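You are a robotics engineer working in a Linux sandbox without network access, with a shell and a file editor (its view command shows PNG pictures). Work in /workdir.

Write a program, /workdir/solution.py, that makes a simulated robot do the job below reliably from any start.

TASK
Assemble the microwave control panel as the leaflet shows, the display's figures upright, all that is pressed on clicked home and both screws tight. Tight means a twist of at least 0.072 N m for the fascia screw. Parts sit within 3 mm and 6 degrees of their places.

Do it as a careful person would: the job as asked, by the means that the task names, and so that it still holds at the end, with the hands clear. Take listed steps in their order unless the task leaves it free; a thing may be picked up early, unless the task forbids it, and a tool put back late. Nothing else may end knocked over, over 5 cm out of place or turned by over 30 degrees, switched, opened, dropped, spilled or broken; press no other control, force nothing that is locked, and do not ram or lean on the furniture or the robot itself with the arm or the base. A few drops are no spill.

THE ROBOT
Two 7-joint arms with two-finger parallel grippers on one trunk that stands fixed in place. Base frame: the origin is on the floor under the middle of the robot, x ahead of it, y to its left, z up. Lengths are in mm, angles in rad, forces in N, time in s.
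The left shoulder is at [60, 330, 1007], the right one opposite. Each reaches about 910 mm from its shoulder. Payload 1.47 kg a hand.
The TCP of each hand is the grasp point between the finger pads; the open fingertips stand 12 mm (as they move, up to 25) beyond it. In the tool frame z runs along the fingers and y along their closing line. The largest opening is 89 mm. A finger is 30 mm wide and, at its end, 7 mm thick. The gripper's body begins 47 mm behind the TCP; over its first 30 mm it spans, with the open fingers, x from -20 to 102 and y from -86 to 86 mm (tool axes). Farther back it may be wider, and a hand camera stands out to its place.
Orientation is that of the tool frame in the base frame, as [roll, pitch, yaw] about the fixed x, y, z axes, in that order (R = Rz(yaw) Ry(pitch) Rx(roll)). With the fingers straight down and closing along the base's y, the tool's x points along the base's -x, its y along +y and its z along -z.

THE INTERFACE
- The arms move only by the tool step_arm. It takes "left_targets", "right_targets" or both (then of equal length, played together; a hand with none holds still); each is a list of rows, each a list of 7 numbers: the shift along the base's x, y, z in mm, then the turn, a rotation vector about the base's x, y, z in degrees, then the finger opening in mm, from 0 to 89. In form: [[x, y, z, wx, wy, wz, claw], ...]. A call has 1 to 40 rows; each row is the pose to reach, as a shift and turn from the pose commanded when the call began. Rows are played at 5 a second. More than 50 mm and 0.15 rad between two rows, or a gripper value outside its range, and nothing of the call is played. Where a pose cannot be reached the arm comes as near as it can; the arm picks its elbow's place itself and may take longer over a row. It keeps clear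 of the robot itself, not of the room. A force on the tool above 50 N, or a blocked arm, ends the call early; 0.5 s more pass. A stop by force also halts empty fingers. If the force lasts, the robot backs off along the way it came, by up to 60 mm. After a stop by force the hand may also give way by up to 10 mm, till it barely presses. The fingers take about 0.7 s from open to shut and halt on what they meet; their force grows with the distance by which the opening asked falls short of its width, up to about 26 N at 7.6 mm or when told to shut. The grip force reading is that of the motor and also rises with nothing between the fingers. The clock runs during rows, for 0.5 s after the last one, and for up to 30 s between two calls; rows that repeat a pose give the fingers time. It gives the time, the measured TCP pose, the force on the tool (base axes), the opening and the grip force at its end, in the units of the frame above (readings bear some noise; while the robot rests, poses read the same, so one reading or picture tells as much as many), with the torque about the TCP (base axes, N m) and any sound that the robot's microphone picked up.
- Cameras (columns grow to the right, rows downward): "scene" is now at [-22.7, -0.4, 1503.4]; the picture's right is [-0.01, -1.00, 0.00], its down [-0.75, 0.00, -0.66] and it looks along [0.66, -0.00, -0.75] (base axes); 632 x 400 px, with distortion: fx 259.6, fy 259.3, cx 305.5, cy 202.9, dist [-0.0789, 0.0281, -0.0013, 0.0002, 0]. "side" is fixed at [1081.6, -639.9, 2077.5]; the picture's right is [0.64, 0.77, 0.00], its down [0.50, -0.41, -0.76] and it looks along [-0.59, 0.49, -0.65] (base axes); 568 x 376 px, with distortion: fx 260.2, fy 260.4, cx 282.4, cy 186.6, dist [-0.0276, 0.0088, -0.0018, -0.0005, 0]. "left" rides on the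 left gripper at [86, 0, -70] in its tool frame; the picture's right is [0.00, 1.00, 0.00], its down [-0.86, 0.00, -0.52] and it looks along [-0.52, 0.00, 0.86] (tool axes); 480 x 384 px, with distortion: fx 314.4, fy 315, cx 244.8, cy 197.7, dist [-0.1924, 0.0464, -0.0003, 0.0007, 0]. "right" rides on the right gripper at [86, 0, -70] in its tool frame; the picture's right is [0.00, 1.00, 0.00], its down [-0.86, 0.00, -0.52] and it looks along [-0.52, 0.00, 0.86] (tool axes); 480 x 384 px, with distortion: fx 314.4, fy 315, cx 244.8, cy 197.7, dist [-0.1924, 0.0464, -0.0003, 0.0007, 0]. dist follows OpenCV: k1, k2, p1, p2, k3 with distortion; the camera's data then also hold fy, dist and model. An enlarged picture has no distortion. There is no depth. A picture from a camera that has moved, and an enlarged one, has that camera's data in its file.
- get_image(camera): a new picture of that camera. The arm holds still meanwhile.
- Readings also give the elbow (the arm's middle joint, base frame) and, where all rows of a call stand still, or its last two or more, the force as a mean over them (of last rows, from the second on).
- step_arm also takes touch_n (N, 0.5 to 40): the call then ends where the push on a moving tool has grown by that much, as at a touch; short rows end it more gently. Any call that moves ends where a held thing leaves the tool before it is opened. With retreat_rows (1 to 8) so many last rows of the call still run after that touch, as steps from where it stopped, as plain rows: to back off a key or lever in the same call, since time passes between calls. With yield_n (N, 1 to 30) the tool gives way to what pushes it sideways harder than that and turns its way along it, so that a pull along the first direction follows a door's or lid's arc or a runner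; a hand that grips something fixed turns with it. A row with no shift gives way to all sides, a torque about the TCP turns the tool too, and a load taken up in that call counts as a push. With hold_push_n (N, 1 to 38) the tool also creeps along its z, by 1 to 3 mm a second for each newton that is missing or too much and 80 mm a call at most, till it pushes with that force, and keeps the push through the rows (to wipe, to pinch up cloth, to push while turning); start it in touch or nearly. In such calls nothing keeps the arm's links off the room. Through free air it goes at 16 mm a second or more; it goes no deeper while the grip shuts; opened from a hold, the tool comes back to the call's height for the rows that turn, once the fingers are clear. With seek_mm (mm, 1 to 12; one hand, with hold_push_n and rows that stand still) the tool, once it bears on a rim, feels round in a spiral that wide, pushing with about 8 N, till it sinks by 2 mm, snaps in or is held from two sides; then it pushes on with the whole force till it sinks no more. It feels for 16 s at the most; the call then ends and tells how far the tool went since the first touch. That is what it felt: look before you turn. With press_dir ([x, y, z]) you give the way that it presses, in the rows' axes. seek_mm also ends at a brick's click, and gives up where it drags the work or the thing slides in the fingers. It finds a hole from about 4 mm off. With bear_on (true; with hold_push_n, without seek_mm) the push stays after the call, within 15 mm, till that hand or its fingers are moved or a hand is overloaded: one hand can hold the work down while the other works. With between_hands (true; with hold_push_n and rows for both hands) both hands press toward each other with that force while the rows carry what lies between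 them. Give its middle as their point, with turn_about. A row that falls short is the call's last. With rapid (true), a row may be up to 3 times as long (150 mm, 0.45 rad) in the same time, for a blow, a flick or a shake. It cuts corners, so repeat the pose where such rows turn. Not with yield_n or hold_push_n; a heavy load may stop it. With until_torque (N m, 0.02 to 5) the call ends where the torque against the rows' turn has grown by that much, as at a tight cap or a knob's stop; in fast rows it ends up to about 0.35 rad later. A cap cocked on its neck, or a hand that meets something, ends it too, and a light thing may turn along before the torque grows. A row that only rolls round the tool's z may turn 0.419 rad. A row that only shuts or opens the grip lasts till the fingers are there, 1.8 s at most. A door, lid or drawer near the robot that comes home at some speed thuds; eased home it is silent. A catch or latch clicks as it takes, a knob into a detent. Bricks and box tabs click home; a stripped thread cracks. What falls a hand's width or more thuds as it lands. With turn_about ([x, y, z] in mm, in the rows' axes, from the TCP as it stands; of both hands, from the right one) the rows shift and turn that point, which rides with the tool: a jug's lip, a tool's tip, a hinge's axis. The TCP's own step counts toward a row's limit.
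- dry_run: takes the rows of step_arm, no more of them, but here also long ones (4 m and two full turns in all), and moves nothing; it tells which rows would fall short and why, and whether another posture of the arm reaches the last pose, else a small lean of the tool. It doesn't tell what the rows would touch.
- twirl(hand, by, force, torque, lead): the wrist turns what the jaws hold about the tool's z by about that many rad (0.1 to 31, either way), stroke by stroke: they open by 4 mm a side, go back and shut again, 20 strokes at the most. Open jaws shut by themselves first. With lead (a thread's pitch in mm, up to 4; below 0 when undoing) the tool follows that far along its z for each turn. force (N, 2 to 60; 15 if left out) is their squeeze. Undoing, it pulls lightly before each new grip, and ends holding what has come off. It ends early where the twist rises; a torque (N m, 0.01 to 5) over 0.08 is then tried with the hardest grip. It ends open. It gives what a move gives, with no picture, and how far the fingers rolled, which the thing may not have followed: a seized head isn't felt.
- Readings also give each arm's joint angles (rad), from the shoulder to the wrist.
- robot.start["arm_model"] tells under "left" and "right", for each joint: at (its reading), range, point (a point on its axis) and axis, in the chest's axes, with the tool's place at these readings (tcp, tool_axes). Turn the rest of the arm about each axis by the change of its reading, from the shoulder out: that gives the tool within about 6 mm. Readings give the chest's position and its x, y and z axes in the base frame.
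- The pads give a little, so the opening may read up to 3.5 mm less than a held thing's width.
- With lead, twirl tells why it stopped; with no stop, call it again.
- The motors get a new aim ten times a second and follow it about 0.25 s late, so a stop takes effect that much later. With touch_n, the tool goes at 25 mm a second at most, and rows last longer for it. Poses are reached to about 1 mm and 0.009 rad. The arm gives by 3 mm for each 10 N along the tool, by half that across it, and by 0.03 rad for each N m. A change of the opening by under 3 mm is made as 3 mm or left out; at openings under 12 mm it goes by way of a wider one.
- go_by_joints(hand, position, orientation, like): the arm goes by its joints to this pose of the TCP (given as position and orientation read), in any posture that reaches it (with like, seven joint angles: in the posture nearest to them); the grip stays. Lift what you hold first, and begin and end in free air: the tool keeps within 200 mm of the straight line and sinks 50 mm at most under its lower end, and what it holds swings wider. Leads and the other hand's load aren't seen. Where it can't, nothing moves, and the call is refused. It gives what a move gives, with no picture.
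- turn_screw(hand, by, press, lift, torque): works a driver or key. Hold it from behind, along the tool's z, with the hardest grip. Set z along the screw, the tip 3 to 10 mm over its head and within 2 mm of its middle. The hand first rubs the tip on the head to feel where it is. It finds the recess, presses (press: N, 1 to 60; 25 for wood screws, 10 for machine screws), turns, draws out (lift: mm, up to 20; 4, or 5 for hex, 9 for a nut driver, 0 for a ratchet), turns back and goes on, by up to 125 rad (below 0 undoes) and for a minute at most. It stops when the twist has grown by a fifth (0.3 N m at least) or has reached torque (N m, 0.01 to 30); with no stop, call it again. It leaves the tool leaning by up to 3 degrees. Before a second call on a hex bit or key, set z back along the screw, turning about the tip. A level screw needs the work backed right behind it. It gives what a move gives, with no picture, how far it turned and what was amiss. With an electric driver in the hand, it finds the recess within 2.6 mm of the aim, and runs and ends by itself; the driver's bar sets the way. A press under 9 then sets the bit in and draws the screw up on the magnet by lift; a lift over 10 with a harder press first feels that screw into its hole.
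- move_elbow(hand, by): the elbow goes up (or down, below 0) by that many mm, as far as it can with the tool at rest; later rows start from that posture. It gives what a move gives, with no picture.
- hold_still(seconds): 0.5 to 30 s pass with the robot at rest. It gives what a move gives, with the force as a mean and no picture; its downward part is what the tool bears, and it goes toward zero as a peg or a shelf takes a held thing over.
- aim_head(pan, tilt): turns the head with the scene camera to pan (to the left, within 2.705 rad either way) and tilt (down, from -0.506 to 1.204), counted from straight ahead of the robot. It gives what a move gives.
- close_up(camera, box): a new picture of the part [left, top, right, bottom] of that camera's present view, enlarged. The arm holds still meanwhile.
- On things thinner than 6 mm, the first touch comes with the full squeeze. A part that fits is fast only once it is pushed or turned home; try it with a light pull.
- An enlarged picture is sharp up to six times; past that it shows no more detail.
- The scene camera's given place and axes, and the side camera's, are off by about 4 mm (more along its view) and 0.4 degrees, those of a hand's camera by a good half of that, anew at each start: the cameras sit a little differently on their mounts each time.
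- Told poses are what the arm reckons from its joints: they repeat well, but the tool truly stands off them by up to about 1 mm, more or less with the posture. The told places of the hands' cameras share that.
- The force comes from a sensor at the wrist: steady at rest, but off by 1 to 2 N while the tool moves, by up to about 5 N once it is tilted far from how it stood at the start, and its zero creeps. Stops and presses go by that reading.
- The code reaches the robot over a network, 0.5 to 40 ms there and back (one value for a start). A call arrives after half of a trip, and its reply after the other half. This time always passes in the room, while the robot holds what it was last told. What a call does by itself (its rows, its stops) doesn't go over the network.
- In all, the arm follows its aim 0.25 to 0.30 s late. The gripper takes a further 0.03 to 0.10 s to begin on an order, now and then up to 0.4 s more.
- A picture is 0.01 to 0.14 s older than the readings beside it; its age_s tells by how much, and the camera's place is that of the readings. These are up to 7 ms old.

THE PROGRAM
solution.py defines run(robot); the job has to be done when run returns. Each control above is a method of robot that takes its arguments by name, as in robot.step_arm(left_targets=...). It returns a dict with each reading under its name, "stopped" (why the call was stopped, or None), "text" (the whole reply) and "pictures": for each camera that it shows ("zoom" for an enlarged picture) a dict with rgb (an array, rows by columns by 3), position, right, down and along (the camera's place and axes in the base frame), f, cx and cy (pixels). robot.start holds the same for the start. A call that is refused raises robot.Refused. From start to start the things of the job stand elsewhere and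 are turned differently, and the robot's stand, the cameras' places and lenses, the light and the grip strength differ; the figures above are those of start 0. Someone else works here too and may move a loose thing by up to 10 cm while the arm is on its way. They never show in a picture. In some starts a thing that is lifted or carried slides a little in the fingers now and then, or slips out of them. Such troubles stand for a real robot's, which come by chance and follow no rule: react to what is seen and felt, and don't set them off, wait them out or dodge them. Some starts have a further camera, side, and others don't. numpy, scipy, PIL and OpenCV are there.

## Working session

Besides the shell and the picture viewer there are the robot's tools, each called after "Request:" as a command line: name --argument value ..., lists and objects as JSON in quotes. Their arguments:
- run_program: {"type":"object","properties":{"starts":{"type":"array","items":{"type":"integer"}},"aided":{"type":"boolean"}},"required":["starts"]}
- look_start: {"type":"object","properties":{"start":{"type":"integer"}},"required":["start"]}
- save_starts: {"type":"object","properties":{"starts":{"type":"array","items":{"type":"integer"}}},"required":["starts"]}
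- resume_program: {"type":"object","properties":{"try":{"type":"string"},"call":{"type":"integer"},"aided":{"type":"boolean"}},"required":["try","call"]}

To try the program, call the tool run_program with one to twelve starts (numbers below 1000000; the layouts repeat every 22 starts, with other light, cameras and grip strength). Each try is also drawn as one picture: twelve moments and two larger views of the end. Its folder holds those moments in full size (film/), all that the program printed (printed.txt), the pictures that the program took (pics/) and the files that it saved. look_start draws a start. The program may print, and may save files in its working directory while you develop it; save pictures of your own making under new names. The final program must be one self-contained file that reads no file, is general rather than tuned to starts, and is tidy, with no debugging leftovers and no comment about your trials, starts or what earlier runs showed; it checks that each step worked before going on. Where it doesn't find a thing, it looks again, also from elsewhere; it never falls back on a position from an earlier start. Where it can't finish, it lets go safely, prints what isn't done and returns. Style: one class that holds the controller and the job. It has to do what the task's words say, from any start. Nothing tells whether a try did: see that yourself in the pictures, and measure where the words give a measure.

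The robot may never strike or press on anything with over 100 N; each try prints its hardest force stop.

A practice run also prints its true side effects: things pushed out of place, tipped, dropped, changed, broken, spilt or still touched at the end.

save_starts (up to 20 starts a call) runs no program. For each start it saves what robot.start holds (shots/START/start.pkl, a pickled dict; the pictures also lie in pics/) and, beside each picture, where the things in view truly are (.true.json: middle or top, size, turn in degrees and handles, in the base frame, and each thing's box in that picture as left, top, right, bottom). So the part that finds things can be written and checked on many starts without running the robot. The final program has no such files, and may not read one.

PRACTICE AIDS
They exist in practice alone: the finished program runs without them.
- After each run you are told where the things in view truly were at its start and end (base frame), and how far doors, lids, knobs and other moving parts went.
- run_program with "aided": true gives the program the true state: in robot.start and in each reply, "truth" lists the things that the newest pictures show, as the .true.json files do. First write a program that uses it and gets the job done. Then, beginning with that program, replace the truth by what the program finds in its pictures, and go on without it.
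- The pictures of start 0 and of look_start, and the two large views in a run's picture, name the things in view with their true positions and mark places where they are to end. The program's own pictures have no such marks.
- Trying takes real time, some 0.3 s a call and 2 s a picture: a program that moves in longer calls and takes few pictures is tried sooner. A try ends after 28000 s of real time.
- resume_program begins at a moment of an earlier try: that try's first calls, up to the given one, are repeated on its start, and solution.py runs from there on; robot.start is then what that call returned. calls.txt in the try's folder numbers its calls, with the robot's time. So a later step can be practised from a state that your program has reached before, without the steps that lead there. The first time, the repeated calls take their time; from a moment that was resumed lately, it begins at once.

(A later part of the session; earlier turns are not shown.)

```bash
cd /workdir && sed -n 420,1000p src/main.py
```

```text
        before, here, after, peaks = (values[np.arange(len(index)), index] for values in (before, here, after, peaks))
        fraction = np.clip(0.5 * (before - after) / np.minimum(before - 2 * here + after, -1e-6), -1, 1)
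        return camera, points, across, reach[2:-2][index] + step * fraction, np.clip((peaks - 1) / 3, 0, 1)

    def fit(self, shape, pose, views, slack=FLAT, lens=None, windows=(2.5, 1.6, 1, 0.7, 0.7)):
        """Refines a pose on the pictures' edges, and the camera's own errors if a lens is given.

        Slack tells how far each coordinate of the pose may stray. Returns the pose and the share of
        the edges that were found, in the direction where that share is least.
        """
        spread = np.r_[slack, LENS_SLACK * (lens is not None), [0.15 * (len(views) > 1)] * 3 * len(views)]
        state = np.concatenate([np.zeros(13)] + [view.jolt for view in views])
        for window in windows:
            rows, gaps, clear = [], [], []
            for index, view in enumerate(views):
                jolt = slice(13 + 3 * index, 16 + 3 * index)
                view = SimpleNamespace(**vars(view))
                view.camera = view.camera @ motion(state[6:12]) @ shift(*state[jolt])
                view.f *= 1 + state[12]
                camera, points, across, gap, strength = self.edges(view, shape, pose @ motion(state[:6]), window)
                local, normal = carry(inv(camera), points), across @ camera[:3, :3]
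                row = np.zeros((len(points), len(state)))
                row[:, :13] = np.c_[across, np.radians(np.cross(points, across)), -normal,
                                    -np.radians(np.cross(local, normal)), (normal * local)[:, :2].sum(1)]
                row[:, jolt] = -normal
                rows.append(row), gaps.append(gap), clear.append(strength)
            rows, gaps, clear = np.vstack(rows), np.concatenate(gaps), np.concatenate(clear)
            if len(gaps) < 12:
                return pose, 0.0
            gaps, scaled = gaps + rows @ state, rows * spread
            for _ in range(3):
                weight = 6 * clear / (1 + ((gaps - rows @ state) / (0.45 * window)) ** 2) ** 2
                normal = scaled.T * weight
                state = spread * np.linalg.solve(normal @ scaled + np.eye(len(state)), normal @ gaps)
        if lens is not None:
            lens += state[6:13]
        ways = (rows[:, :2] @ [np.cos(np.arange(8) * np.pi / 8), np.sin(np.arange(8) * np.pi / 8)]) ** 2
        found = clear * (abs(gaps - rows @ state) < 0.45)
        return pose @ motion(state[:6]), float((found @ ways / (ways.sum(0) + 1)).min())

    def match(self, shape, pose, views, span=8, twist=0, slack=FLAT):
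        return self.fit(shape, self.search(shape, pose, views, span, twist), views, slack)

    def chart(self, view, height):
        """Names the colour of each cell of a map of the table, seen at this height above it."""
        pixels = self.project(view, view.camera, np.dstack([MAP, np.full(MAP.shape[:2], TABLE + height)]))
        seen = self.sample(np.ones(view.image.shape[:2], np.float32), pixels) > 0.99
        tone = np.log(self.sample(view.image, pixels) + 4) @ TONE
        tone -= np.median(tone[seen & (abs(MAP - (690, 20)) < (190, 460)).all(2)], 0)
        bare = (seen & (norm(tone, axis=2) < 0.1)).astype(np.float32)[..., None]
        blurred = cv2.blur(np.dstack([tone * bare, bare]), (41, 41))
        tone -= blurred[..., :3] / (blurred[..., 3:] + 0.02)
        samples = np.array([entry[1:] for entry in PALETTE]) * (0.3, 1, 1)
        nearest = (2 * tone @ samples.T - (samples ** 2).sum(1)).argmax(2)
        return np.where(seen, np.array([entry[0] for entry in PALETTE])[nearest], "")

    def candidates(self, view, shape, colours, count):
        """Poses where a patch of the part's size and colours lies on the table, likeliest first."""
        _, _, length, width, _, height = shape[0]
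        names = self.chart(view, 0.75 * height)
        inside, ground = np.isin(names, colours).astype(np.float32), (names == "table").astype(np.float32)
        size = int(length / 2 + 12)
        cells = 2.0 * np.stack(np.mgrid[-size:size + 1, -size:size + 1], -1)
        yaws = np.arange(-180, 0, min(10, 450 / length)) if width else [-90]
        scores = []
        for yaw in yaws:
            local = cells @ spin(z=yaw)[:2, :2]
            outside = (abs(local) - (length, width)).max(2) if width else norm(local, axis=2) - length
            core, rim = outside < -1, (outside > 2 + 0.15 * height) & (outside < 7 + 0.15 * height)
            scores.append(cv2.filter2D(inside, -1, core / core.sum())
                          * cv2.filter2D(0.5 * (1 - inside + ground), -1, rim / rim.sum()))
        best, poses = np.max(scores, 0), []
        while len(poses) < count and best.max() > 0.3:
            cell = np.unravel_index(best.argmax(), best.shape)
            yaw = yaws[np.argmax([score[cell] for score in scores])]
            poses.append(shift(*MAP[cell], TABLE) @ spin(z=yaw))
            best[norm(MAP - MAP[cell], axis=2) < length + 10] = 0
        return poses

    def is_upright(self, view, pose):
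        """Whether the display's figures read along u: the two noughts hold more ink than the 12."""
        cells = np.dstack([*np.mgrid[-22:22.1:0.5, -8:8.1:0.5], np.full((89, 33), SHAPES["display"][0][5])])
        colour = self.sample(view.image, self.project(view, view.camera, carry(pose, cells)))
        green = colour[..., 1] - colour[..., 0]
        ink = np.maximum(green - np.percentile(green, 55), 0).sum(1)
        return ink[47:].sum() / (ink[:42].sum() + 1e-6)

    # Finding

    def find(self, name):
        """Looks for a part from one lookout after another, and maps the free room around it."""
        kind = KINDS[name]
        _, _, length, width, _, height = kind.shape[0]
        for hand, x, y in sorted(LOOKOUTS[:3], key=lambda spot: abs(spot[2] - 300 * kind.side)) + LOOKOUTS[3:]:
            self.travel(hand, self.facing(hand, np.array([x, y, TABLE]), 480, spin(y=-36) @ spin(x=180)))
            if self.claw[hand] < 89:
                self.grip(hand, 89)
            overview = self.look(hand)
            guesses = self.candidates(overview, kind.shape, kind.colours, 6)
            for guess in [guess for guess in guesses if not self.on_panel(guess)][:3]:
                guess = shift(z=kind.stands) @ guess
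                if length > 100:
                    views = [self.look(hand, carry(guess, (u * length, 0, height)), 62) for u in (-0.8, 0, 0.8)]
                    pose, quality = max((self.match(kind.shape, guess @ spin(z=turn), views, 22, 3, (20, 20, 4, 0, 0, 20))
                                         for turn in (0, 180)), key=lambda result: result[1])
                    pose[2, 3] = guess[2, 3]
                else:
                    views = [self.look(hand, carry(guess, (0, 0, height / 2)), 25 + 0.9 * length)]
                    pose, quality = self.match(kind.shape, guess, views, 11, min(45, 400 / length) * bool(width),
                                               (20, 20, 0, 0, 0, 20))
                if quality < 0.45:
                    continue
                if name == "display":
                    ratio = self.is_upright(views[0], pose)
                    if 0.93 < ratio < 1.07:
                        continue
                    pose = pose @ spin(z=180 * (ratio < 1))
                return SimpleNamespace(name=name, kind=kind, pose=pose, shape=kind.shape, offset=np.eye(4),
                                       room=self.room(overview, kind.shape, pose))
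        raise RuntimeError(f"the {name} is nowhere to be seen")

    def on_panel(self, pose):
        return self.panel is not None and (abs(carry(inv(self.panel.pose), pose[:3, 3])[:2]) < (176, 36)).all()

    def room(self, view, shape, pose):
        """How far each cell of the map is from anything but bare table and this part."""
        _, _, length, width, _, height = shape[0]
        local = (MAP - pose[:2, 3]) @ pose[:2, :2]
        outside = (abs(local) - (length, width)).max(2) if width else norm(local, axis=2) - length
        free = (self.chart(view, 12) == "table") | (outside < 3 + 0.3 * height)
        return 2 * cv2.distanceTransform(cv2.medianBlur(free.astype(np.uint8), 3), cv2.DIST_L2, 5)

    def locate(self, hand, shape, pose, hover, focus, radius, slack=FLAT):
        """Measures a thing from two sides on the way to the hovering pose."""
        self.swing(hand, hover @ spin(z=np.copysign(70, self.twist(hand, hover))))
        views = [self.look(hand, focus, radius)]
        if self.glide(hand, hover):
            raise RuntimeError("the hand did not get to its place")
        views.append(self.look(hand, focus, radius))
        pose, quality = self.match(shape, pose, views, 8, 3 * bool(shape[0][3]), slack)
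        if quality < 0.4:
            raise RuntimeError("it is not where it was seen")
        return pose

    def calibrate(self, hand):
        """Learns how the hand's camera sits by looking at the housing's end from many sides."""
        side, views = SIDE[hand], []
        focus = carry(self.panel.pose, (-145 * side, 0, 25))
        for yaw, lean, distance in ((-90, (0, 0), 125), (0, (0, -25), 135), (0, (25 * side, 0), 135),
                                    (90, (0, 0), 125), (70, (0, 0), 230), (-70, (0, 0), 230)):
            self.travel(hand, shift(*focus) @ spin(*lean) @ spin(z=yaw) @ spin(x=180) @ shift(z=-distance))
            views.append(self.look(hand, focus, 46))
        pose = self.search(self.panel.shape, self.panel.pose, views, 10, 3)
        for view in views:
            view.jolt = (pose - self.search(self.panel.shape, pose, [view], 7, 0))[:3, 3] @ view.camera[:3, :3]
        lens = self.lens[hand].copy()
        pose, quality = self.fit(self.panel.shape, pose, views, FLAT, lens)
        if quality < 0.62:
            raise RuntimeError(f"the {hand} camera's pictures of the housing do not agree")
        self.lens[hand], self.panel.pose = lens, pose

    # Planning a grip

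    @staticmethod
    def fingertips(opening):
        """How far the fingertips stand beyond the grasp point."""
        return np.interp(opening, (0, 12, 20, 30, 45, 60, 75, 89), (24.2, 24.8, 25, 24.8, 23.3, 21.2, 17.5, 12))

    def finger_points(self, span, play):
        """Points on the lower fingers, in the tool's frame, opened by this much on each side."""
        return np.array([(x * min(1, 0.87 + back / 45), end * (span / 2 + y * (play + (7 if back < 10 else 14))),
                          self.fingertips(span) - back)
                         for x in np.linspace(-15, 15, 9) for y in (0, 0.25, 0.5, 0.75, 1) for end in ENDS
                         for back in (0, 5, 10, 15, 21, 28, 36)])

    @staticmethod
    def clearance(shape, points):
        """The least distance from the points to the shape's blocks."""
        least = 50.0
        for u, v, length, width, low, high in shape:
            flat = points[:, :2] - (u, v)
            flat = abs(flat) - (length, width) if width else norm(flat, axis=1)[:, None] - length
            gaps = np.c_[flat, np.maximum(low - points[:, 2], points[:, 2] - high)]
            least = min(least, (norm(np.maximum(gaps, 0), axis=1) + np.minimum(gaps.max(1), 0)).min())
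        return least

    def grips(self, kind):
        """All ways to hold a part, as (cost, tool's pose in the part's frame, width), cheapest first."""
        u, v, length, width, low, high = kind.handle
        ways = []
        for turn, tilt, offset in product(range(0, 360, 90 if width else 15), range(0, 46, 4), (0, 4, 8)):
            span = 2 * (width if width and turn % 180 else length)
            height = kind.floor + 13 * np.sin(np.radians(tilt))
            if height - offset * np.tan(np.radians(tilt)) < 0.6 * (high - low) - 2.2:
                tip = shift(u, v, low) @ spin(z=turn) @ shift(0, offset, height) @ spin(x=tilt)
                ways.append((0.15 * (tilt + offset), tip @ FINGERS_DOWN @ shift(z=-self.fingertips(span)), span))
        return sorted(ways, key=lambda way: way[0])

    def plan(self, part, goal, fitting=True):
        """The best hand and grip for taking the part to the goal, or None."""
        best = SimpleNamespace(cost=np.inf)
        around = [block for block in part.kind.shape if block != part.kind.handle and block[2] > 1.5 and block[5] > block[4]]
        around = around if part.name == "board" else []
        for (cost, grip, span), hand in product(self.grips(part.kind), SIDE):
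            if cost >= best.cost:
                break
            if not self.reachable(hand, goal @ grip):
                continue
            fingers = carry(grip, self.finger_points(span, 3))
            gap = self.clearance(around, fingers)
            if fitting:
                gap = min(gap, self.clearance(self.panel.shape, carry(inv(self.panel.pose) @ goal, fingers)))
            cost += max(0, 2.5 - gap) ** 2 + abs(self.twist(hand, goal @ grip)) / 60
            if gap < 0 or cost >= best.cost:
                continue
            for turn in range(0, 360, part.kind.symmetry):
                offset = part.offset @ spin(z=turn)
                tool = part.pose @ offset @ grip
                if self.reachable(hand, tool):
                    cells = (carry(tool, self.finger_points(span, 5))[:, :2] - MAP[0, 0]) / 2
                    room = self.sample(part.room, cells[None, :, ::-1])
                    total = cost + 40 * np.clip(1 - room / 6, 0, 1).mean() + abs(self.twist(hand, tool)) / 60
                    if total < best.cost:
                        best = SimpleNamespace(cost=total, hand=hand, grip=grip, span=span, offset=offset, gap=gap)
        return best if np.isfinite(best.cost) else None

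    # Handling

    def pick(self, part, plan):
        hand, size = plan.hand, part.shape[0][2]
        hover = shift(z=45) @ part.pose @ plan.offset @ plan.grip
        self.park("right" if hand == "left" else "left")
        self.grip(hand, plan.span + 10)
        focus = carry(part.pose @ plan.offset, (0, 0, 12))
        part.pose = self.locate(hand, part.shape, part.pose, hover, focus, 22 + 0.7 * size)
        part.origin = part.pose @ plan.offset
        goal = part.origin @ plan.grip
        above = shift(z=40) @ goal
        if self.play({hand: self.way(self.aim[hand], above, 10) + self.way(above, goal, 5)}, touch_n=4):
            raise RuntimeError(f"the fingers met something over the {part.name}")
        if abs(self.grip(hand, 0) - plan.span) > 2.5:
            raise RuntimeError(f"the fingers did not get the {part.name}")
        part.in_hand, part.span = inv(self.pose(hand)) @ part.origin, plan.span
        self.held[hand] = part
        self.measure_held(hand)
        self.rise(hand, 45)

    def measure_held(self, hand):
        """Measures how the part sits in the fingers."""
        part = self.held[hand]
        _, _, size, width, _, height = part.kind.shape[0]
        view = self.look(hand, carry(self.pose(hand) @ part.in_hand, (0, 0, height / 2)), 14 + 0.8 * size)
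        view.blockers.pop()
        pose, quality = self.match(part.kind.shape, view.tool @ part.in_hand, [view], 3, 2 * bool(width),
                                   (2, 2, 0.3, 0.3, 0.3, 2 * bool(width)))
        if quality < 0.3:
            raise RuntimeError(f"the {part.name} does not sit right in the fingers")
        part.in_hand = inv(view.tool) @ pose

    def release(self, hand):
        self.grip(hand, self.held.pop(hand).span + 6)

    def lower(self, hand, goal, start):
        """Lets the held part down from a height over the goal till it bears. Returns its height then."""
        above = shift(z=start) @ goal
        if not self.play({hand: self.way(self.aim[hand], shift(z=self.aim[hand][2, 3] - goal[2, 3]) @ goal, 10)
                          + self.way(shift(z=self.aim[hand][2, 3] - goal[2, 3]) @ goal, above, 5)}, touch_n=4):
            self.glide(hand, shift(z=-2.5) @ goal, 1.5, touch_n=3)
        return self.pose(hand)[2, 3] - goal[2, 3]

    def align(self, hand, seat):
        """Brings the held part over its seat and returns the tool's pose that puts it there."""
        part = self.held[hand]
        hover = self.panel.pose @ shift(*seat[:2], max(64, seat[2] + 25)) @ inv(part.in_hand)
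        self.panel.pose = self.locate(hand, self.panel.shape, self.panel.pose, hover,
                                      carry(self.panel.pose, seat), 50 if part.name != "board" else 200)
        self.measure_held(hand)
        return self.panel.pose @ shift(*seat) @ inv(part.in_hand)

    def fetch(self, name, seat):
        """Finds a part and picks it up so that it can be fitted. Returns the hand that holds it."""
        part = self.find_screw() if name == "screw" else self.find(name)
        plan = self.plan(part, self.panel.pose @ shift(*seat))
        if plan is None:
            raise RuntimeError(f"the {name} is out of reach")
        self.pick(part, plan)
        return plan.hand

    def find_screw(self):
        part = self.find("block")
        end = self.screws.pop()
        part.name, part.kind, part.offset = "screw", KINDS["screw"], shift(18 * end, 0, 8)
        part.shape = part.shape + [b for e in self.screws + [end] for b in placed(SHAPES["screw"], 18 * e, 0, 8)]
        return part

    def add(self, name, seat):
        self.panel.shape = self.panel.shape + placed(KINDS[name].shape, *seat)

    # The steps

    def survey(self):
        self.panel = self.find("housing")
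        for hand in ("right", "left"):
            self.calibrate(hand)

    def lay(self, name, seat):
        """Lays a part that needs no force into its seat."""
        hand = self.fetch(name, seat)
        for _ in range(TRIES):
            if self.lower(hand, self.align(hand, seat), 14) < 2.5:
                self.release(hand)
                self.rise(hand, 40)
                return self.add(name, seat)
            self.rise(hand, 30)
        raise RuntimeError(f"the {name} does not go into its seat")

    def press_on(self, name, seat):
        """Presses a part onto its peg till it clicks."""
        hand = self.fetch(name, seat)
        for _ in range(TRIES):
            goal, clicks = self.align(hand, seat), self.clicks
            self.lower(hand, goal, 12)
            self.push(hand, 15)
            if self.clicks > clicks or self.pose(hand)[2, 3] - goal[2, 3] < 4:
                break
            self.rise(hand, 30)
        else:
            raise RuntimeError(f"the {name} does not go onto its peg")
        self.release(hand)
        self.rise(hand, 36)
        if self.clicks == clicks:
            self.grip(hand, 0)
            axes = shift(*-goal[:3, 3]) @ goal
            top = carry(self.panel.pose, seat) + (0, 0, KINDS[name].shape[-1][5])
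            corner = 13 * min(1, axes[2, 0] * 10)
            self.lower(hand, shift(*top) @ axes @ shift(corner, 0, -self.fingertips(0)), 10)
            self.push(hand, 34)
            self.rise(hand, 20)
        if self.clicks == clicks:
            raise RuntimeError(f"the {name} did not click")
        self.add(name, seat)

    def run(self):
        self.screws = [-1, 1]
        self.survey()
        self.lay("board", BOARD_SEAT)
        for name, seat in BOARD_PARTS:
            self.press_on(name, seat)


def run(robot):
    PanelAssembler(robot).run()
```

```bash
cd /workdir && cat dev/debug.py dev/build.sh dev/mm.py; ls dev runs | head -100
```

```text
import pickle, traceback, time as _time
np.set_printoptions(precision=2, suppress=True, linewidth=200)
def _f(v): return '[' + ' '.join(f'{x:.1f}' for x in np.ravel(v)) + ']'
def _p(T): return f'{_f(T[:3, 3])}@{np.degrees(np.arctan2(T[1, 0], T[0, 0])):.1f}'
class Dev(PanelAssembler):
    def __init__(s, robot):
        s.file = open('log.txt', 'w'); s.n = 0; s.calls = CALLS0; s.depth = 0; s.truth = []; s.t0 = _time.time()
        super().__init__(robot)
    def log(s, *a): print(f"{s.calls:4d} {s.state['t']:6.1f}", *a, file=s.file, flush=True)
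    def call(s, control, **k):
        s.calls += 1
        r = super().call(control, **k)
        if r.get('truth'): s.truth = r['truth']
        if r.get('heard'): s.log('      HEARD', r['heard'])
        if r.get('stopped') and 'changed by as much' not in r['stopped']: s.log('      STOP', control, r['stopped'][:200])
        if control == 'twirl': s.log('      twirl', k, r.get('fingers rolled'), r.get('strokes'), r.get('stopped'))
        return r
    def overlay(s, view, shape, pose):
        cam, P, N, g, c = s.edges(view, shape, pose, 0.7); im = np.clip(view.image[:, :, ::-1] * 1.3, 0, 255).astype(np.uint8).copy()
        for q, gi, ci in zip(s.project(view, cam, P), g, c): cv2.circle(im, tuple((q * 16).astype(int)), 16, (0, 255, 0) if abs(gi) < .35 and ci > .5 else (0, 0, 255) if ci > .5 else (255, 128, 0), -1, cv2.LINE_AA, 4)
        return im
    def match(s, shape, pose, views, *a, **k):
        p, q = super().match(shape, pose, views, *a, **k); s.n += 1
        who = traceback.extract_stack()[-2].name
        s.log(f'    m{s.n:03d} {who} q={q:.2f}', _p(p), 'd', _f(change(pose, p)))
        cv2.imwrite(f'm{s.n:03d}.jpg', np.hstack([s.overlay(v, shape, p) for v in views[:3]]))
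        if KEEP: pickle.dump((shape, pose, [SimpleNamespace(**{**vars(v), 'image': v.image.astype(np.float16)}) for v in views], a, k, s.truth), open(f'm{s.n:03d}.pkl', 'wb'))
        return p, q
    def checkpoint(s, tag):
        pickle.dump({k: v for k, v in vars(s).items() if k not in ('robot', 'file', 'state') and not callable(v)} | {'model': s.robot.start['arm_model']}, open(f'cp{s.calls}.pkl', 'wb')); s.log('CHECKPOINT', tag)
def _wrap(name, show):
    def f(s, *a, **k):
        try: r = getattr(PanelAssembler, name)(s, *a, **k)
        except Exception as e:
            s.log('  FAIL', name, repr(e)[:200]); raise
        t = show(s, r, *a)
        if t is not None: s.log(' ', name, t)
        return r
    if hasattr(PanelAssembler, name): setattr(Dev, name, f)
def _tilt(T): return np.degrees(np.arccos(np.clip(-T[2, 2], -1, 1)))
_wrap('calibrate', lambda s, r, h: f'{h} {s.lens[h] * [1, 1, 1, 1, 1, 1, 100]} {_p(s.panel.pose)}')
_wrap('find', lambda s, r, n, *a: f'{n} {_p(r.pose)}')
_wrap('is_upright', lambda s, r, *a: r)
_wrap('plan', lambda s, r, part, goal, *a: r and f'{r.hand} cost {r.cost:.1f} gap {r.gap:.1f} tilt {_tilt(r.grip):.0f} grip {_p(r.grip)} twist {s.twist(r.hand, part.pose @ r.offset @ r.grip):.0f}/{s.twist(r.hand, goal @ r.grip):.0f}')
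_wrap('lower', lambda s, r, h, goal, *a: f'{r:.1f} err {_f(change(goal, s.pose(h)))} F {_f(s.force(h))}')
_wrap('push', lambda s, r, h, f: f'{f} {_f(s.pose(h)[:3, 3])} F {_f(s.force(h))}')
_wrap('grip', lambda s, r, h, o: f"{r} {s.state[h + '_grip_force']}" if o == 0 else None)
for _n in ('survey', 'lay', 'press_on', 'fit_fascia', 'tighten'): _wrap(_n, lambda s, r, *a, _n=_n: s.checkpoint(f'{_n} {a} real {_time.time() - s.t0:.0f}'))
def restore(robot, path):
    c = pickle.load(open('/workdir/runs/' + path + '.pkl', 'rb')); robot.start['pictures'] = c['optics']; robot.start.setdefault('arm_model', c.get('model') or pickle.load(open('/workdir/shots/2/start.pkl', 'rb'))['arm_model'])
    d = Dev(robot); vars(d).update(c); d.t0 = _time.time(); return d
KEEP = False; CALLS0 = 0
def run(robot):
    Dev(robot).run()
#!/bin/bash
cd /workdir; cat src/main.py dev/debug.py "$@" > solution.py; python3 -c "import ast;ast.parse(open('solution.py').read())"
import sys,cv2,numpy as np
d=sys.argv[1]; sc=float(sys.argv[2]); ims=[]
for n in sys.argv[3:]:
    im=cv2.imread(f'/workdir/runs/{d}/m{int(n):03d}.jpg' if n.isdigit() else f'/workdir/runs/{d}/{n}')
    im=cv2.resize(im,None,fx=sc,fy=sc,interpolation=cv2.INTER_AREA); cv2.putText(im,n,(4,16),0,0.6,(0,255,255),2); ims.append(im)
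rows=[[]]; W=1450
for im in ims:
    if sum(i.shape[1] for i in rows[-1])+im.shape[1]>W and rows[-1]: rows.append([])
    rows[-1].append(im)
W=max(sum(i.shape[1] for i in r) for r in rows); M=np.zeros((sum(max(i.shape[0] for i in r) for r in rows),W,3),np.uint8); y=0
for r in rows:
    x=0
    for i in r: M[y:y+i.shape[0],x:x+i.shape[1]]=i; x+=i.shape[1]
    y+=max(i.shape[0] for i in r)
cv2.imwrite('/tmp/m.png',M)
dev:
build.sh
bundle.py
debug.py
dims.py
e1.py
e10.py
e11.py
e12.py
e13.py
e14.py
e15.py
e16.py
e17.py
e18.py
e19.py
e2.py
e20.py
e21.py
e22.py
e3.py
e4.py
e5.py
e6.py
e7.py
e8.py
e9.py
lib.py
meas.py
mm.py
mont.py
off.py
vis.py

runs:
001_start0
003_start0
004_start0
005_start0
005_start2
006_start2
007_start2
008_start2
009_start2
010_start2
011_start2
012_start2
013_start2
014_start2
015_start2
016_start2
017_start2
018_start2
019_start2
020_start2
021_start2
022_start2
023_start2
024_start2
025_start0
025_start2
025_start23
025_start47
025_start70
025_start93
026_start2
027_start22
027_start23
027_start25
027_start26
027_start27
027_start28
027_start29
027_start30
028_start2
029_start2
030_start2
031_start2
032_start2
```

```bash
cd /workdir && cat dev/lib.py | head -220; cat runs/032_start2/log.txt | tail -30; ls runs/029_start2 runs/032_start2
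```

```text
import numpy as np, cv2, pickle, time
from scipy.spatial.transform import Rotation as Rot
np.set_printoptions(precision=2, suppress=True, linewidth=160)
DOWN = np.diag([-1., 1., -1.])
def Rz(d): return Rot.from_euler('z', d, degrees=True).as_matrix()
def Ry(d): return Rot.from_euler('y', d, degrees=True).as_matrix()
def Rx(d): return Rot.from_euler('x', d, degrees=True).as_matrix()
def down(yaw=0, tilt=0): return Rz(yaw) @ Ry(tilt) @ DOWN
class B:
    def __init__(s, robot):
        s.r = robot; s.s = dict(robot.start); s.claw = {h: (89 if s.s[h+'_opening'] > 85 else 0 if s.s[h+'_grip_force'] > 8 else s.s[h+'_opening']) for h in ('left','right')}; s.shots = {}
        s.truth = {}
        s.take(robot.start)
    def take(s, r):
        s.s.update({k: v for k, v in r.items() if k != 'pictures'})
        if 'heard' in r: print('   HEARD', r['heard'], r.get('t'))
        if r.get('truth'): s.truth = r['truth']
        return r
    def T(s, name): return [t for t in s.truth if name in t['name']]
    def pos(s, h): return np.array(s.s[h + '_position'], float)
    def rot(s, h): return Rot.from_euler('xyz', s.s[h + '_orientation']).as_matrix()
    def step(s, h, rows, **k):
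        return s.take(s.r.step_arm(**{h + '_targets': [[float(v) for v in r] for r in rows]}, **k))
    def move(s, h, p=None, R=None, claw=None, v=45, w=8, **k):
        d = np.zeros(3) if p is None else np.array(p, float) - s.pos(h)
        rv = np.zeros(3) if R is None else Rot.from_matrix(R @ s.rot(h).T).as_rotvec(degrees=True)
        if claw is not None: s.claw[h] = claw
        n = int(max(1, np.ceil(np.linalg.norm(d) / v), np.ceil(np.linalg.norm(rv) / w)))
        return s.step(h, [[*(d * i / n), *(rv * i / n), s.claw[h]] for i in range(1, n + 1)], **k)
    def by(s, h, d, **k): return s.move(h, s.pos(h) + d, **k)
    def grip(s, h, c):
        s.claw[h] = c
        return s.step(h, [[0, 0, 0, 0, 0, 0, c]] * 2)
    def shot(s, name, h, box=None):
        r = s.r.get_image(camera=h) if box is None else s.r.close_up(camera=h, box=[float(b) for b in box])
        s.take(r)
        p = dict(r['pictures'][h if box is None else 'zoom'])
        if h in ('left','right'): p['tcp'] = s.pos(h); p['R'] = s.rot(h); p['q'] = s.s[h + '_joint angles']
        p['truth'] = r.get('truth'); p['hand'] = h; p['box'] = box
        cv2.imwrite(name + '.png', p['rgb'][:, :, ::-1])
        pickle.dump(p, open(name + '.pkl', 'wb'))
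        return p
    def zoom_at(s, name, h, P, k):
        c = s.rot(h).T @ (np.array(P, float) - s.pos(h)) - [86, 0, -70]
        z = c @ [-0.5165, 0, 0.8563]; x = c[1] / z; y = c @ [-0.8563, 0, -0.5165] / z
        r2 = x * x + y * y; d = 1 - 0.1924 * r2 + 0.0464 * r2 * r2
        u, v = 244.8 + 314.4 * x * d, 197.7 + 315 * y * d
        w, hh = 240 / k, 192 / k
        u = np.clip(u, w, 480 - w); v = np.clip(v, hh, 384 - hh)
        return s.shot(name, h, [u - w, v - hh, u + w, v + hh])
    def aim(s, h, P, dist, yaw=0, tilt=0, **k):
        R = down(yaw, tilt)
        cam = np.array(P, float) - R @ np.array([-0.5165, 0, 0.8563]) * dist
        return s.move(h, cam - R @ np.array([86, 0, -70.]), R, **k)
    def rep(s, h, tag=''):
        print(tag, 't', s.s['t'], s.pos(h), np.degrees(Rot.from_matrix(s.rot(h) @ DOWN).as_rotvec()), 'F', s.s[h + '_ft_force'], 'T', s.s[h + '_torque'], 'op', s.s[h + '_opening'], s.s[h + '_grip_force'], 'stop', s.s['stopped'])
    def extra(s):
        return [l for l in s.s['text'].split('\n') if not l.startswith(('left_', 'right_', 'chest', 't:', 'head')) and 'joints allow' not in l]
class Arm:
    def __init__(s, start, h):
        m = start['arm_model'][h]
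        C = np.array(start['chest axes'], float).T; c = np.array(start['chest position'], float)
        s.at = np.array(m['at']); s.lim = np.array(m['range'])
        s.pt = np.array(m['point']) @ C.T + c; s.ax = np.array(m['axis']) @ C.T
        s.ax /= np.linalg.norm(s.ax, axis=1)[:, None]
        s.tcp = C @ m['tcp'] + c; s.R0 = Rot.from_matrix(C @ np.array(m['tool_axes']).T).as_matrix()
    def fk(s, q):
        R = np.eye(3); t = np.zeros(3); P = []; A = []
        for i in range(7):
            a = R @ s.ax[i]; p = R @ s.pt[i] + t
            P.append(p); A.append(a)
            Q = cv2.Rodrigues(a * (q[i] - s.at[i]))[0]
            R = Q @ R; t = Q @ (t - p) + p
        return R @ s.tcp + t, R @ s.R0, np.array(P), np.array(A)
    def ik(s, p, R, q, margin=0.12, n=60):
        q = np.array(q, float)
        for _ in range(n):
            x, Rx_, P, A = s.fk(q)
            e = np.r_[p - x, 200 * cv2.Rodrigues(R @ Rx_.T)[0].ravel()]
            if np.linalg.norm(e) < 0.1: break
            J = np.vstack([np.cross(A, x - P).T, 200 * A.T])
            dq = J.T @ np.linalg.solve(J @ J.T + 25 * np.eye(6), e)
            q = np.clip(q + dq * min(1, 0.3 / np.abs(dq).max()), s.lim[:, 0] + margin, s.lim[:, 1] - margin)
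        return q, np.linalg.norm(e)
def pose(yaw, tilt=0, az=0): return Rz(az) @ Ry(-tilt) @ Rz(yaw - az) @ DOWN
def reach(h, p, R):
    v = np.array(p, float) - 247 * R[:, 2] - [60, 330 if h == 'left' else -330, 1007]
    a = v @ R[:, 2]
    return np.hypot(a, np.linalg.norm(v - a * R[:, 2]) - 76)
def joints(b, h, p, R):
    if not hasattr(b, 'arm'): b.arm = {k: Arm(b.r.start, k) for k in ('left', 'right')}
    a = b.arm[h]; sg = -1 if h == 'left' else 1
    az = np.arctan2(p[1] + sg * 330, p[0] - 60)
    best = None
    for j7 in (0, -1.5, 1.5, -2.8, 2.8):
        q, e = a.ik(np.array(p, float), R, [sg * az, 0.5, 0, 1.5, 0, 1.0, j7])
        c = e + abs(q[2]) + abs(q[4]) * 0.5
        if best is None or c < best[0]: best = (c, q, e)
    try:
        b.take(b.r.go_by_joints(hand=h, position=[float(v) for v in p], orientation=[float(v) for v in Rot.from_matrix(R).as_euler('xyz')], like=[float(v) for v in best[1]]))
    except b.r.Refused as e:
        print('refused', e, best)
def campose(P, dist, R):
    cam = np.array(P, float) - R @ np.array([-0.5165, 0, 0.8563]) * dist
    return cam - R @ np.array([86, 0, -70.])
def view(b, h, P, dist, R):
    p = campose(P, dist, R)
    r = reach(h, p, R)
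    if r > 645: print('far', h, P, r)
    b.move(h, p, R)
    if np.linalg.norm(b.pos(h) - p) > 3: print('short', h, p, b.pos(h), b.extra())
def split(R):
    z = R[:, 2]; ax = np.cross([0, 0, -1.], z); s = np.linalg.norm(ax)
    lean = ax / s * np.degrees(np.arctan2(s, -z[2])) if s > 1e-9 else np.zeros(3)
    Q = Rot.from_rotvec(-lean, degrees=True).as_matrix() @ R @ DOWN
    return np.degrees(np.arctan2(Q[1, 0], Q[0, 0])), lean
def unwrap(h, p, yaw):
    az = np.degrees(np.arctan2(p[1] - (330 if h == 'left' else -330), p[0] - 60))
    return az + (yaw - az) % 360
def glide(b, h, p, R=None, claw=None, v=45, **k):
    p = np.array(p, float); p0, R0 = b.pos(h), b.rot(h)
    if R is None: R = R0
    if claw is not None: b.claw[h] = claw
    (y0, l0), (y1, l1) = split(R0), split(R)
    y0, y1 = unwrap(h, p0, y0), unwrap(h, p, y1)
    n = int(max(1, np.ceil(np.linalg.norm(p - p0) / v), np.ceil((abs(y1 - y0) + np.linalg.norm(l1 - l0)) / 8)))
    way = [(p0 + (p - p0) * t, Rot.from_rotvec(l0 + (l1 - l0) * t, degrees=True).as_matrix() @ Rz(y0 + (y1 - y0) * t) @ DOWN) for t in np.arange(1, n + 1) / n]
    for i in range(0, n, 20):
        p0, R0 = b.pos(h), b.rot(h)
        r = b.step(h, [[*(q - p0), *Rot.from_matrix(Q @ R0.T).as_rotvec(degrees=True), b.claw[h]] for q, Q in way[i:i + 20]], **k)
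        if r['stopped']: break
    return r
def settle(b, h, p, R, n=4, tol=0.15, log=False):
    for i in range(n):
        e = np.array(p) - b.pos(h); a = Rot.from_matrix(R @ b.rot(h).T).as_rotvec(degrees=True)
        if log: print('   settle', e, a)
        if np.abs(e).max() < tol and np.abs(a).max() < 0.1: return
        b.move(h, p, R)
G = np.array([[0, 1, 0], [1, 0, 0], [0, 0, -1.]])
def ext(op): return np.interp(op, [0, 12, 20, 30, 45, 60, 75, 89], [24.2, 24.8, 25, 24.8, 23.3, 21.2, 17.5, 12])
def tool(P, yaw, tip, op, tilt=0, turn=0):
    R = Rz(yaw) @ Rz(turn) @ Rx(tilt) @ G
    return np.array(P, float) + Rz(yaw) @ np.array(tip, float) - ext(op) * R[:, 2], R
def fine(b, h, p, R, n=4):
    for i in range(n):
        e = np.array(p) - b.pos(h); a = Rot.from_matrix(R @ b.rot(h).T).as_rotvec(degrees=True)
        d, w = np.where(abs(e) > 0.55, np.round(e), 0), np.where(abs(a) > 0.3, np.round(a * 2) / 2, 0)
        if not d.any() and not w.any(): break
        b.step(h, [[*d, *w, b.claw[h]]])
    return np.r_[e, a]
def brief(b, h, tag=''):
    print(tag, b.pos(h), 'F', b.s[h + '_ft_force'], 'T', b.s[h + '_torque'], 'op', b.s[h + '_opening'], b.s[h + '_grip_force'], [x[:150] for x in b.extra()] or '')
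def both(b, goal, v=30, w=5, **k):
    d = {h: (np.array(p, float) - b.pos(h), Rot.from_matrix(R @ b.rot(h).T).as_rotvec(degrees=True)) for h, (p, R) in goal.items()}
    n = int(max(1, *[max(np.ceil(np.linalg.norm(x) / v), np.ceil(np.linalg.norm(r) / w)) for x, r in d.values()]))
    return b.take(b.r.step_arm(**{h + '_targets': [[float(q) for q in (*(x * i / n), *(r * i / n), b.claw[h])] for i in range(1, n + 1)] for h, (x, r) in d.items()}, **k))
def ftool(h, P, yaw, u, roll, lean, z, op=56):
    sg = 1 if h == 'left' else -1
    R = Rz(yaw) @ Rx(roll) @ Ry(-sg * lean) @ np.array([[sg, 0, 0], [0, -sg, 0], [0, 0, -1.]])
    return np.array(P, float) + Rz(yaw) @ [u, 0, z] - ext(op) * R[:, 2], R
def etool(h, P, yaw, gap, roll, lean, z):
    sg = 1 if h == 'left' else -1
    R = Rz(yaw) @ Rx(roll) @ Ry(-sg * lean) @ G
    return np.array(P, float) + Rz(yaw) @ [-sg * (170 + gap), 0, z] - 24.2 * R[:, 2] - sg * 7 * R[:, 1], R
runs/029_start2:
calls.txt
cp33.pkl
film
film.png
log.txt
m001.jpg
m002.jpg
m003.jpg
m004.jpg
m005.jpg
m006.jpg
m007.jpg
m008.jpg
m009.jpg
m010.jpg
m011.jpg
m012.jpg
m013.jpg
m014.jpg
m015.jpg
m016.jpg
pics
printed.txt
solution.py

runs/032_start2:
calls.txt
film
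film.png
log.txt
pics
printed.txt
solution.py
```

```bash
cd /workdir && for f in e16 e17 e18 e19 e20 e21; do echo "#### $f"; cat dev/$f.py; done | head -260
```

```text
#### e16
def run(robot):
    b = B(robot); h = 'right'; b.claw = {'left': 0, 'right': 15}
    for i in range(4):
        b.take(robot.twirl(hand=h, by=6.28, force=15, lead=0.8, torque=0.1)); brief(b, h, b.s['t'])
        b.zoom_at(f't{i}', h, b.pos(h) - [0, 0, 32], 6); b.zoom_at(f't{i}l', 'left', b.pos(h) - [0, 0, 32], 6)
    print(b.s.keys())
#### e17
def run(robot):
    b = B(robot); h = 'right'; b.claw = {'left': 0, 'right': 15}
    def tq(n=3):
        v = []
        for i in range(n): b.take(robot.hold_still(seconds=0.5)); v.append(b.s[h + '_torque'][2])
        return float(round(np.mean(v), 3))
    print(b.s[h + '_joint angles'], [l for l in robot.start['text'].split('\n') if 'allow' in l])
    print('open', tq())
    b.grip(h, 0); print('shut', tq(), b.s[h + '_opening'], b.pos(h), b.s[h + '_ft_force'])
    for i in range(12):
        b.step(h, [[0, 0, 0, 0, 0, -2.5, 0], [0, 0, 0, 0, 0, -5, 0]]); t0 = b.s[h + '_torque'][2]; print(5 * i + 5, t0, tq(2), b.s[h + '_ft_force'], b.pos(h), b.s[h+'_opening'], b.extra())
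        if i in (0, 5, 11): b.zoom_at(f't{i}', h, b.pos(h) - [0, 0, 25], 6)
    b.grip(h, 16); print('open', tq())
#### e18
def run(robot):
    b = B(robot); h = 'right'; b.claw = {'left': 0, 'right': 15}
    yaw = lambda: split(b.rot(h))[0]
    def sy():
        b.shot('x', h); return [t['yaw'] for t in b.T('screw') if t['centre'][0] < 650]
    def turn(step, n, tq):
        y0 = yaw(); r = b.step(h, [[0, 0, 0, 0, 0, -step * i, b.claw[h]] for i in range(1, n + 1)], until_torque=tq)
        d = (y0 - yaw() + 180) % 360 - 180
        return round(d), bool(r['stopped']), b.s[h + '_torque'][2]
    def back(d):
        n = int(abs(d) // 20 + 1); b.step(h, [[0, 0, 0, 0, 0, d * i / n, b.claw[h]] for i in range(1, n + 1)])
    for step in (3, 15):
        for tq in (0.02, 0.04, 0.06):
            r = turn(step, 45 // step, tq); print('open', step, tq, r); back(r[0])
    for step in (3, 15):
        for tq in (0.04, 0.06, 0.08, 0.1, 0.13, 0.17):
            b.grip(h, 0); op = b.s[h + '_opening']; r = turn(step, 45 // step, tq); b.grip(h, 16); print('shut', op, step, tq, r, sy(), b.pos(h), b.extra()); back(r[0])
#### e19
def run(robot):
    b = B(robot); h = 'right'; b.claw = {'left': 0, 'right': 15}
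    yaw = lambda: split(b.rot(h))[0]
    def sy():
        b.shot('x', h); return [t['yaw'] for t in b.T('screw') if t['centre'][0] < 650]
    def turn(steps, tq):
        y0 = yaw(); r = b.step(h, [[0, 0, 0, 0, 0, -a, b.claw[h]] for a in np.cumsum(steps)], **({'until_torque': tq} if tq else {}))
        d = (y0 - yaw() + 180) % 360 - 180
        return round(d), bool(r['stopped']), b.s[h + '_torque'][2]
    def back(d):
        n = int(abs(d) // 20 + 1); b.step(h, [[0, 0, 0, 0, 0, d * i / n, b.claw[h]] for i in range(1, n + 1)])
    def go(steps, tq):
        b.grip(h, 0); r = turn(steps, tq); b.grip(h, 16); print('shut', steps[-1], tq, r, sy(), [x[:40] for x in b.extra()][1:]); back(r[0])
    for tq in (0.07, 0.08, 0.09, 0.1, 0.11, 0.12): go([3, 6, 8, 8, 8, 8, 8], tq)
    for tq in (0.09, 0.11, 0.13, 0.15): go([4, 9, 14, 19, 24, 24], tq)
    for tq in (0.03, 0.04, 0.05, 0.06, 0.07, 0.08): go([-3] * 10, tq)
    for i in range(3): go([-3, -6, -8, -8], 0)
    for tq in (0.02, 0.02, 0.03, 0.04, 0.05, 0.06, 0.07, 0.08): go([3] * 25, tq)
#### e20
def run(robot):
    b = B(robot); out = []
    for h in ('left', 'right'):
        b.grip(h, 0); b.grip(h, 0); out.append(b.s[h + '_grip_force']); b.take(robot.hold_still(seconds=1)); out.append(b.s[h + '_grip_force'])
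    open('g.txt', 'w').write(str(out) + str(robot.start['chest position']) + '\n')
#### e21
def run(robot):
    b = B(robot); b.claw = {'left': 0, 'right': 15}; Z = [[0, 0, 0, 0, 0, 0, 0]]
    b.by('right', [0, 0, 60])
    def go(h, p, R):
        joints(b, h, p, R); b.cmd = np.array(p, float)
    def to(h, p, v=20, **k):
        d = p - b.cmd; n = int(np.ceil(np.linalg.norm(d) / v)); b.step(h, [[*(d * i / n), 0, 0, 0, b.claw[h]] for i in range(1, n + 1)], **k); b.cmd = np.array(p, float)
    def job(h, name, P, w, H, at, turn, other):
        p, R = tool(P, -90, [0, 0, 4], w, 0, turn); q, S = tool(H[0], H[1], [*at, 39 + 4], w, 0, turn)
        go(h, p + [0, 0, 60], R); b.grip(h, w + 12); to(h, p, 8, touch_n=4); b.zoom_at(name + '0', h, b.pos(h) - [0, 0, 22], 4)
        b.grip(h, 0); brief(b, h, 'grip'); to(h, p + [0, 0, 90])
        go(h, q + [0, 0, 50], S); to(h, q + [0, 0, 14]); brief(b, h, 'hover'); print(q)
        b.zoom_at(name + '1', h, b.pos(h) - [0, 0, 28], 4)
        if other: b.zoom_at(name + '1o', other, b.pos(h) - [0, 0, 28], 6)
        to(h, q + [0, 0, -3], 1.5, touch_n=3); brief(b, h, 'touch')
        for f in (8, 16, 28):
            b.step(h, Z * 10, hold_push_n=f, yield_n=1); brief(b, h, f)
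        b.step(h, Z * 12, hold_push_n=2, yield_n=1); brief(b, h, 2)
        b.grip(h, w + 8); b.zoom_at(name + '2', h, b.pos(h) - [0, 0, 22], 4); b.by(h, [0, 0, 70])
        if other: b.zoom_at(name + '2o', other, q - [0, 0, 22], 6)
    job('right', 'b', [654.56, -211.07, 741.45], 16, ([600.9, 32.4, 743.65], -96.96), [65, -12], 90, 'left')
    joints(b, 'right', [600, -230, 880], Rz(90) @ Ry(-75) @ Rz(180) @ DOWN)
    job('left', 'k', [677.42, 344.4, 740.59], 30, ([600.5, 31.5, 743.3], -97.11), [-126, 0], 0, 'right')
```

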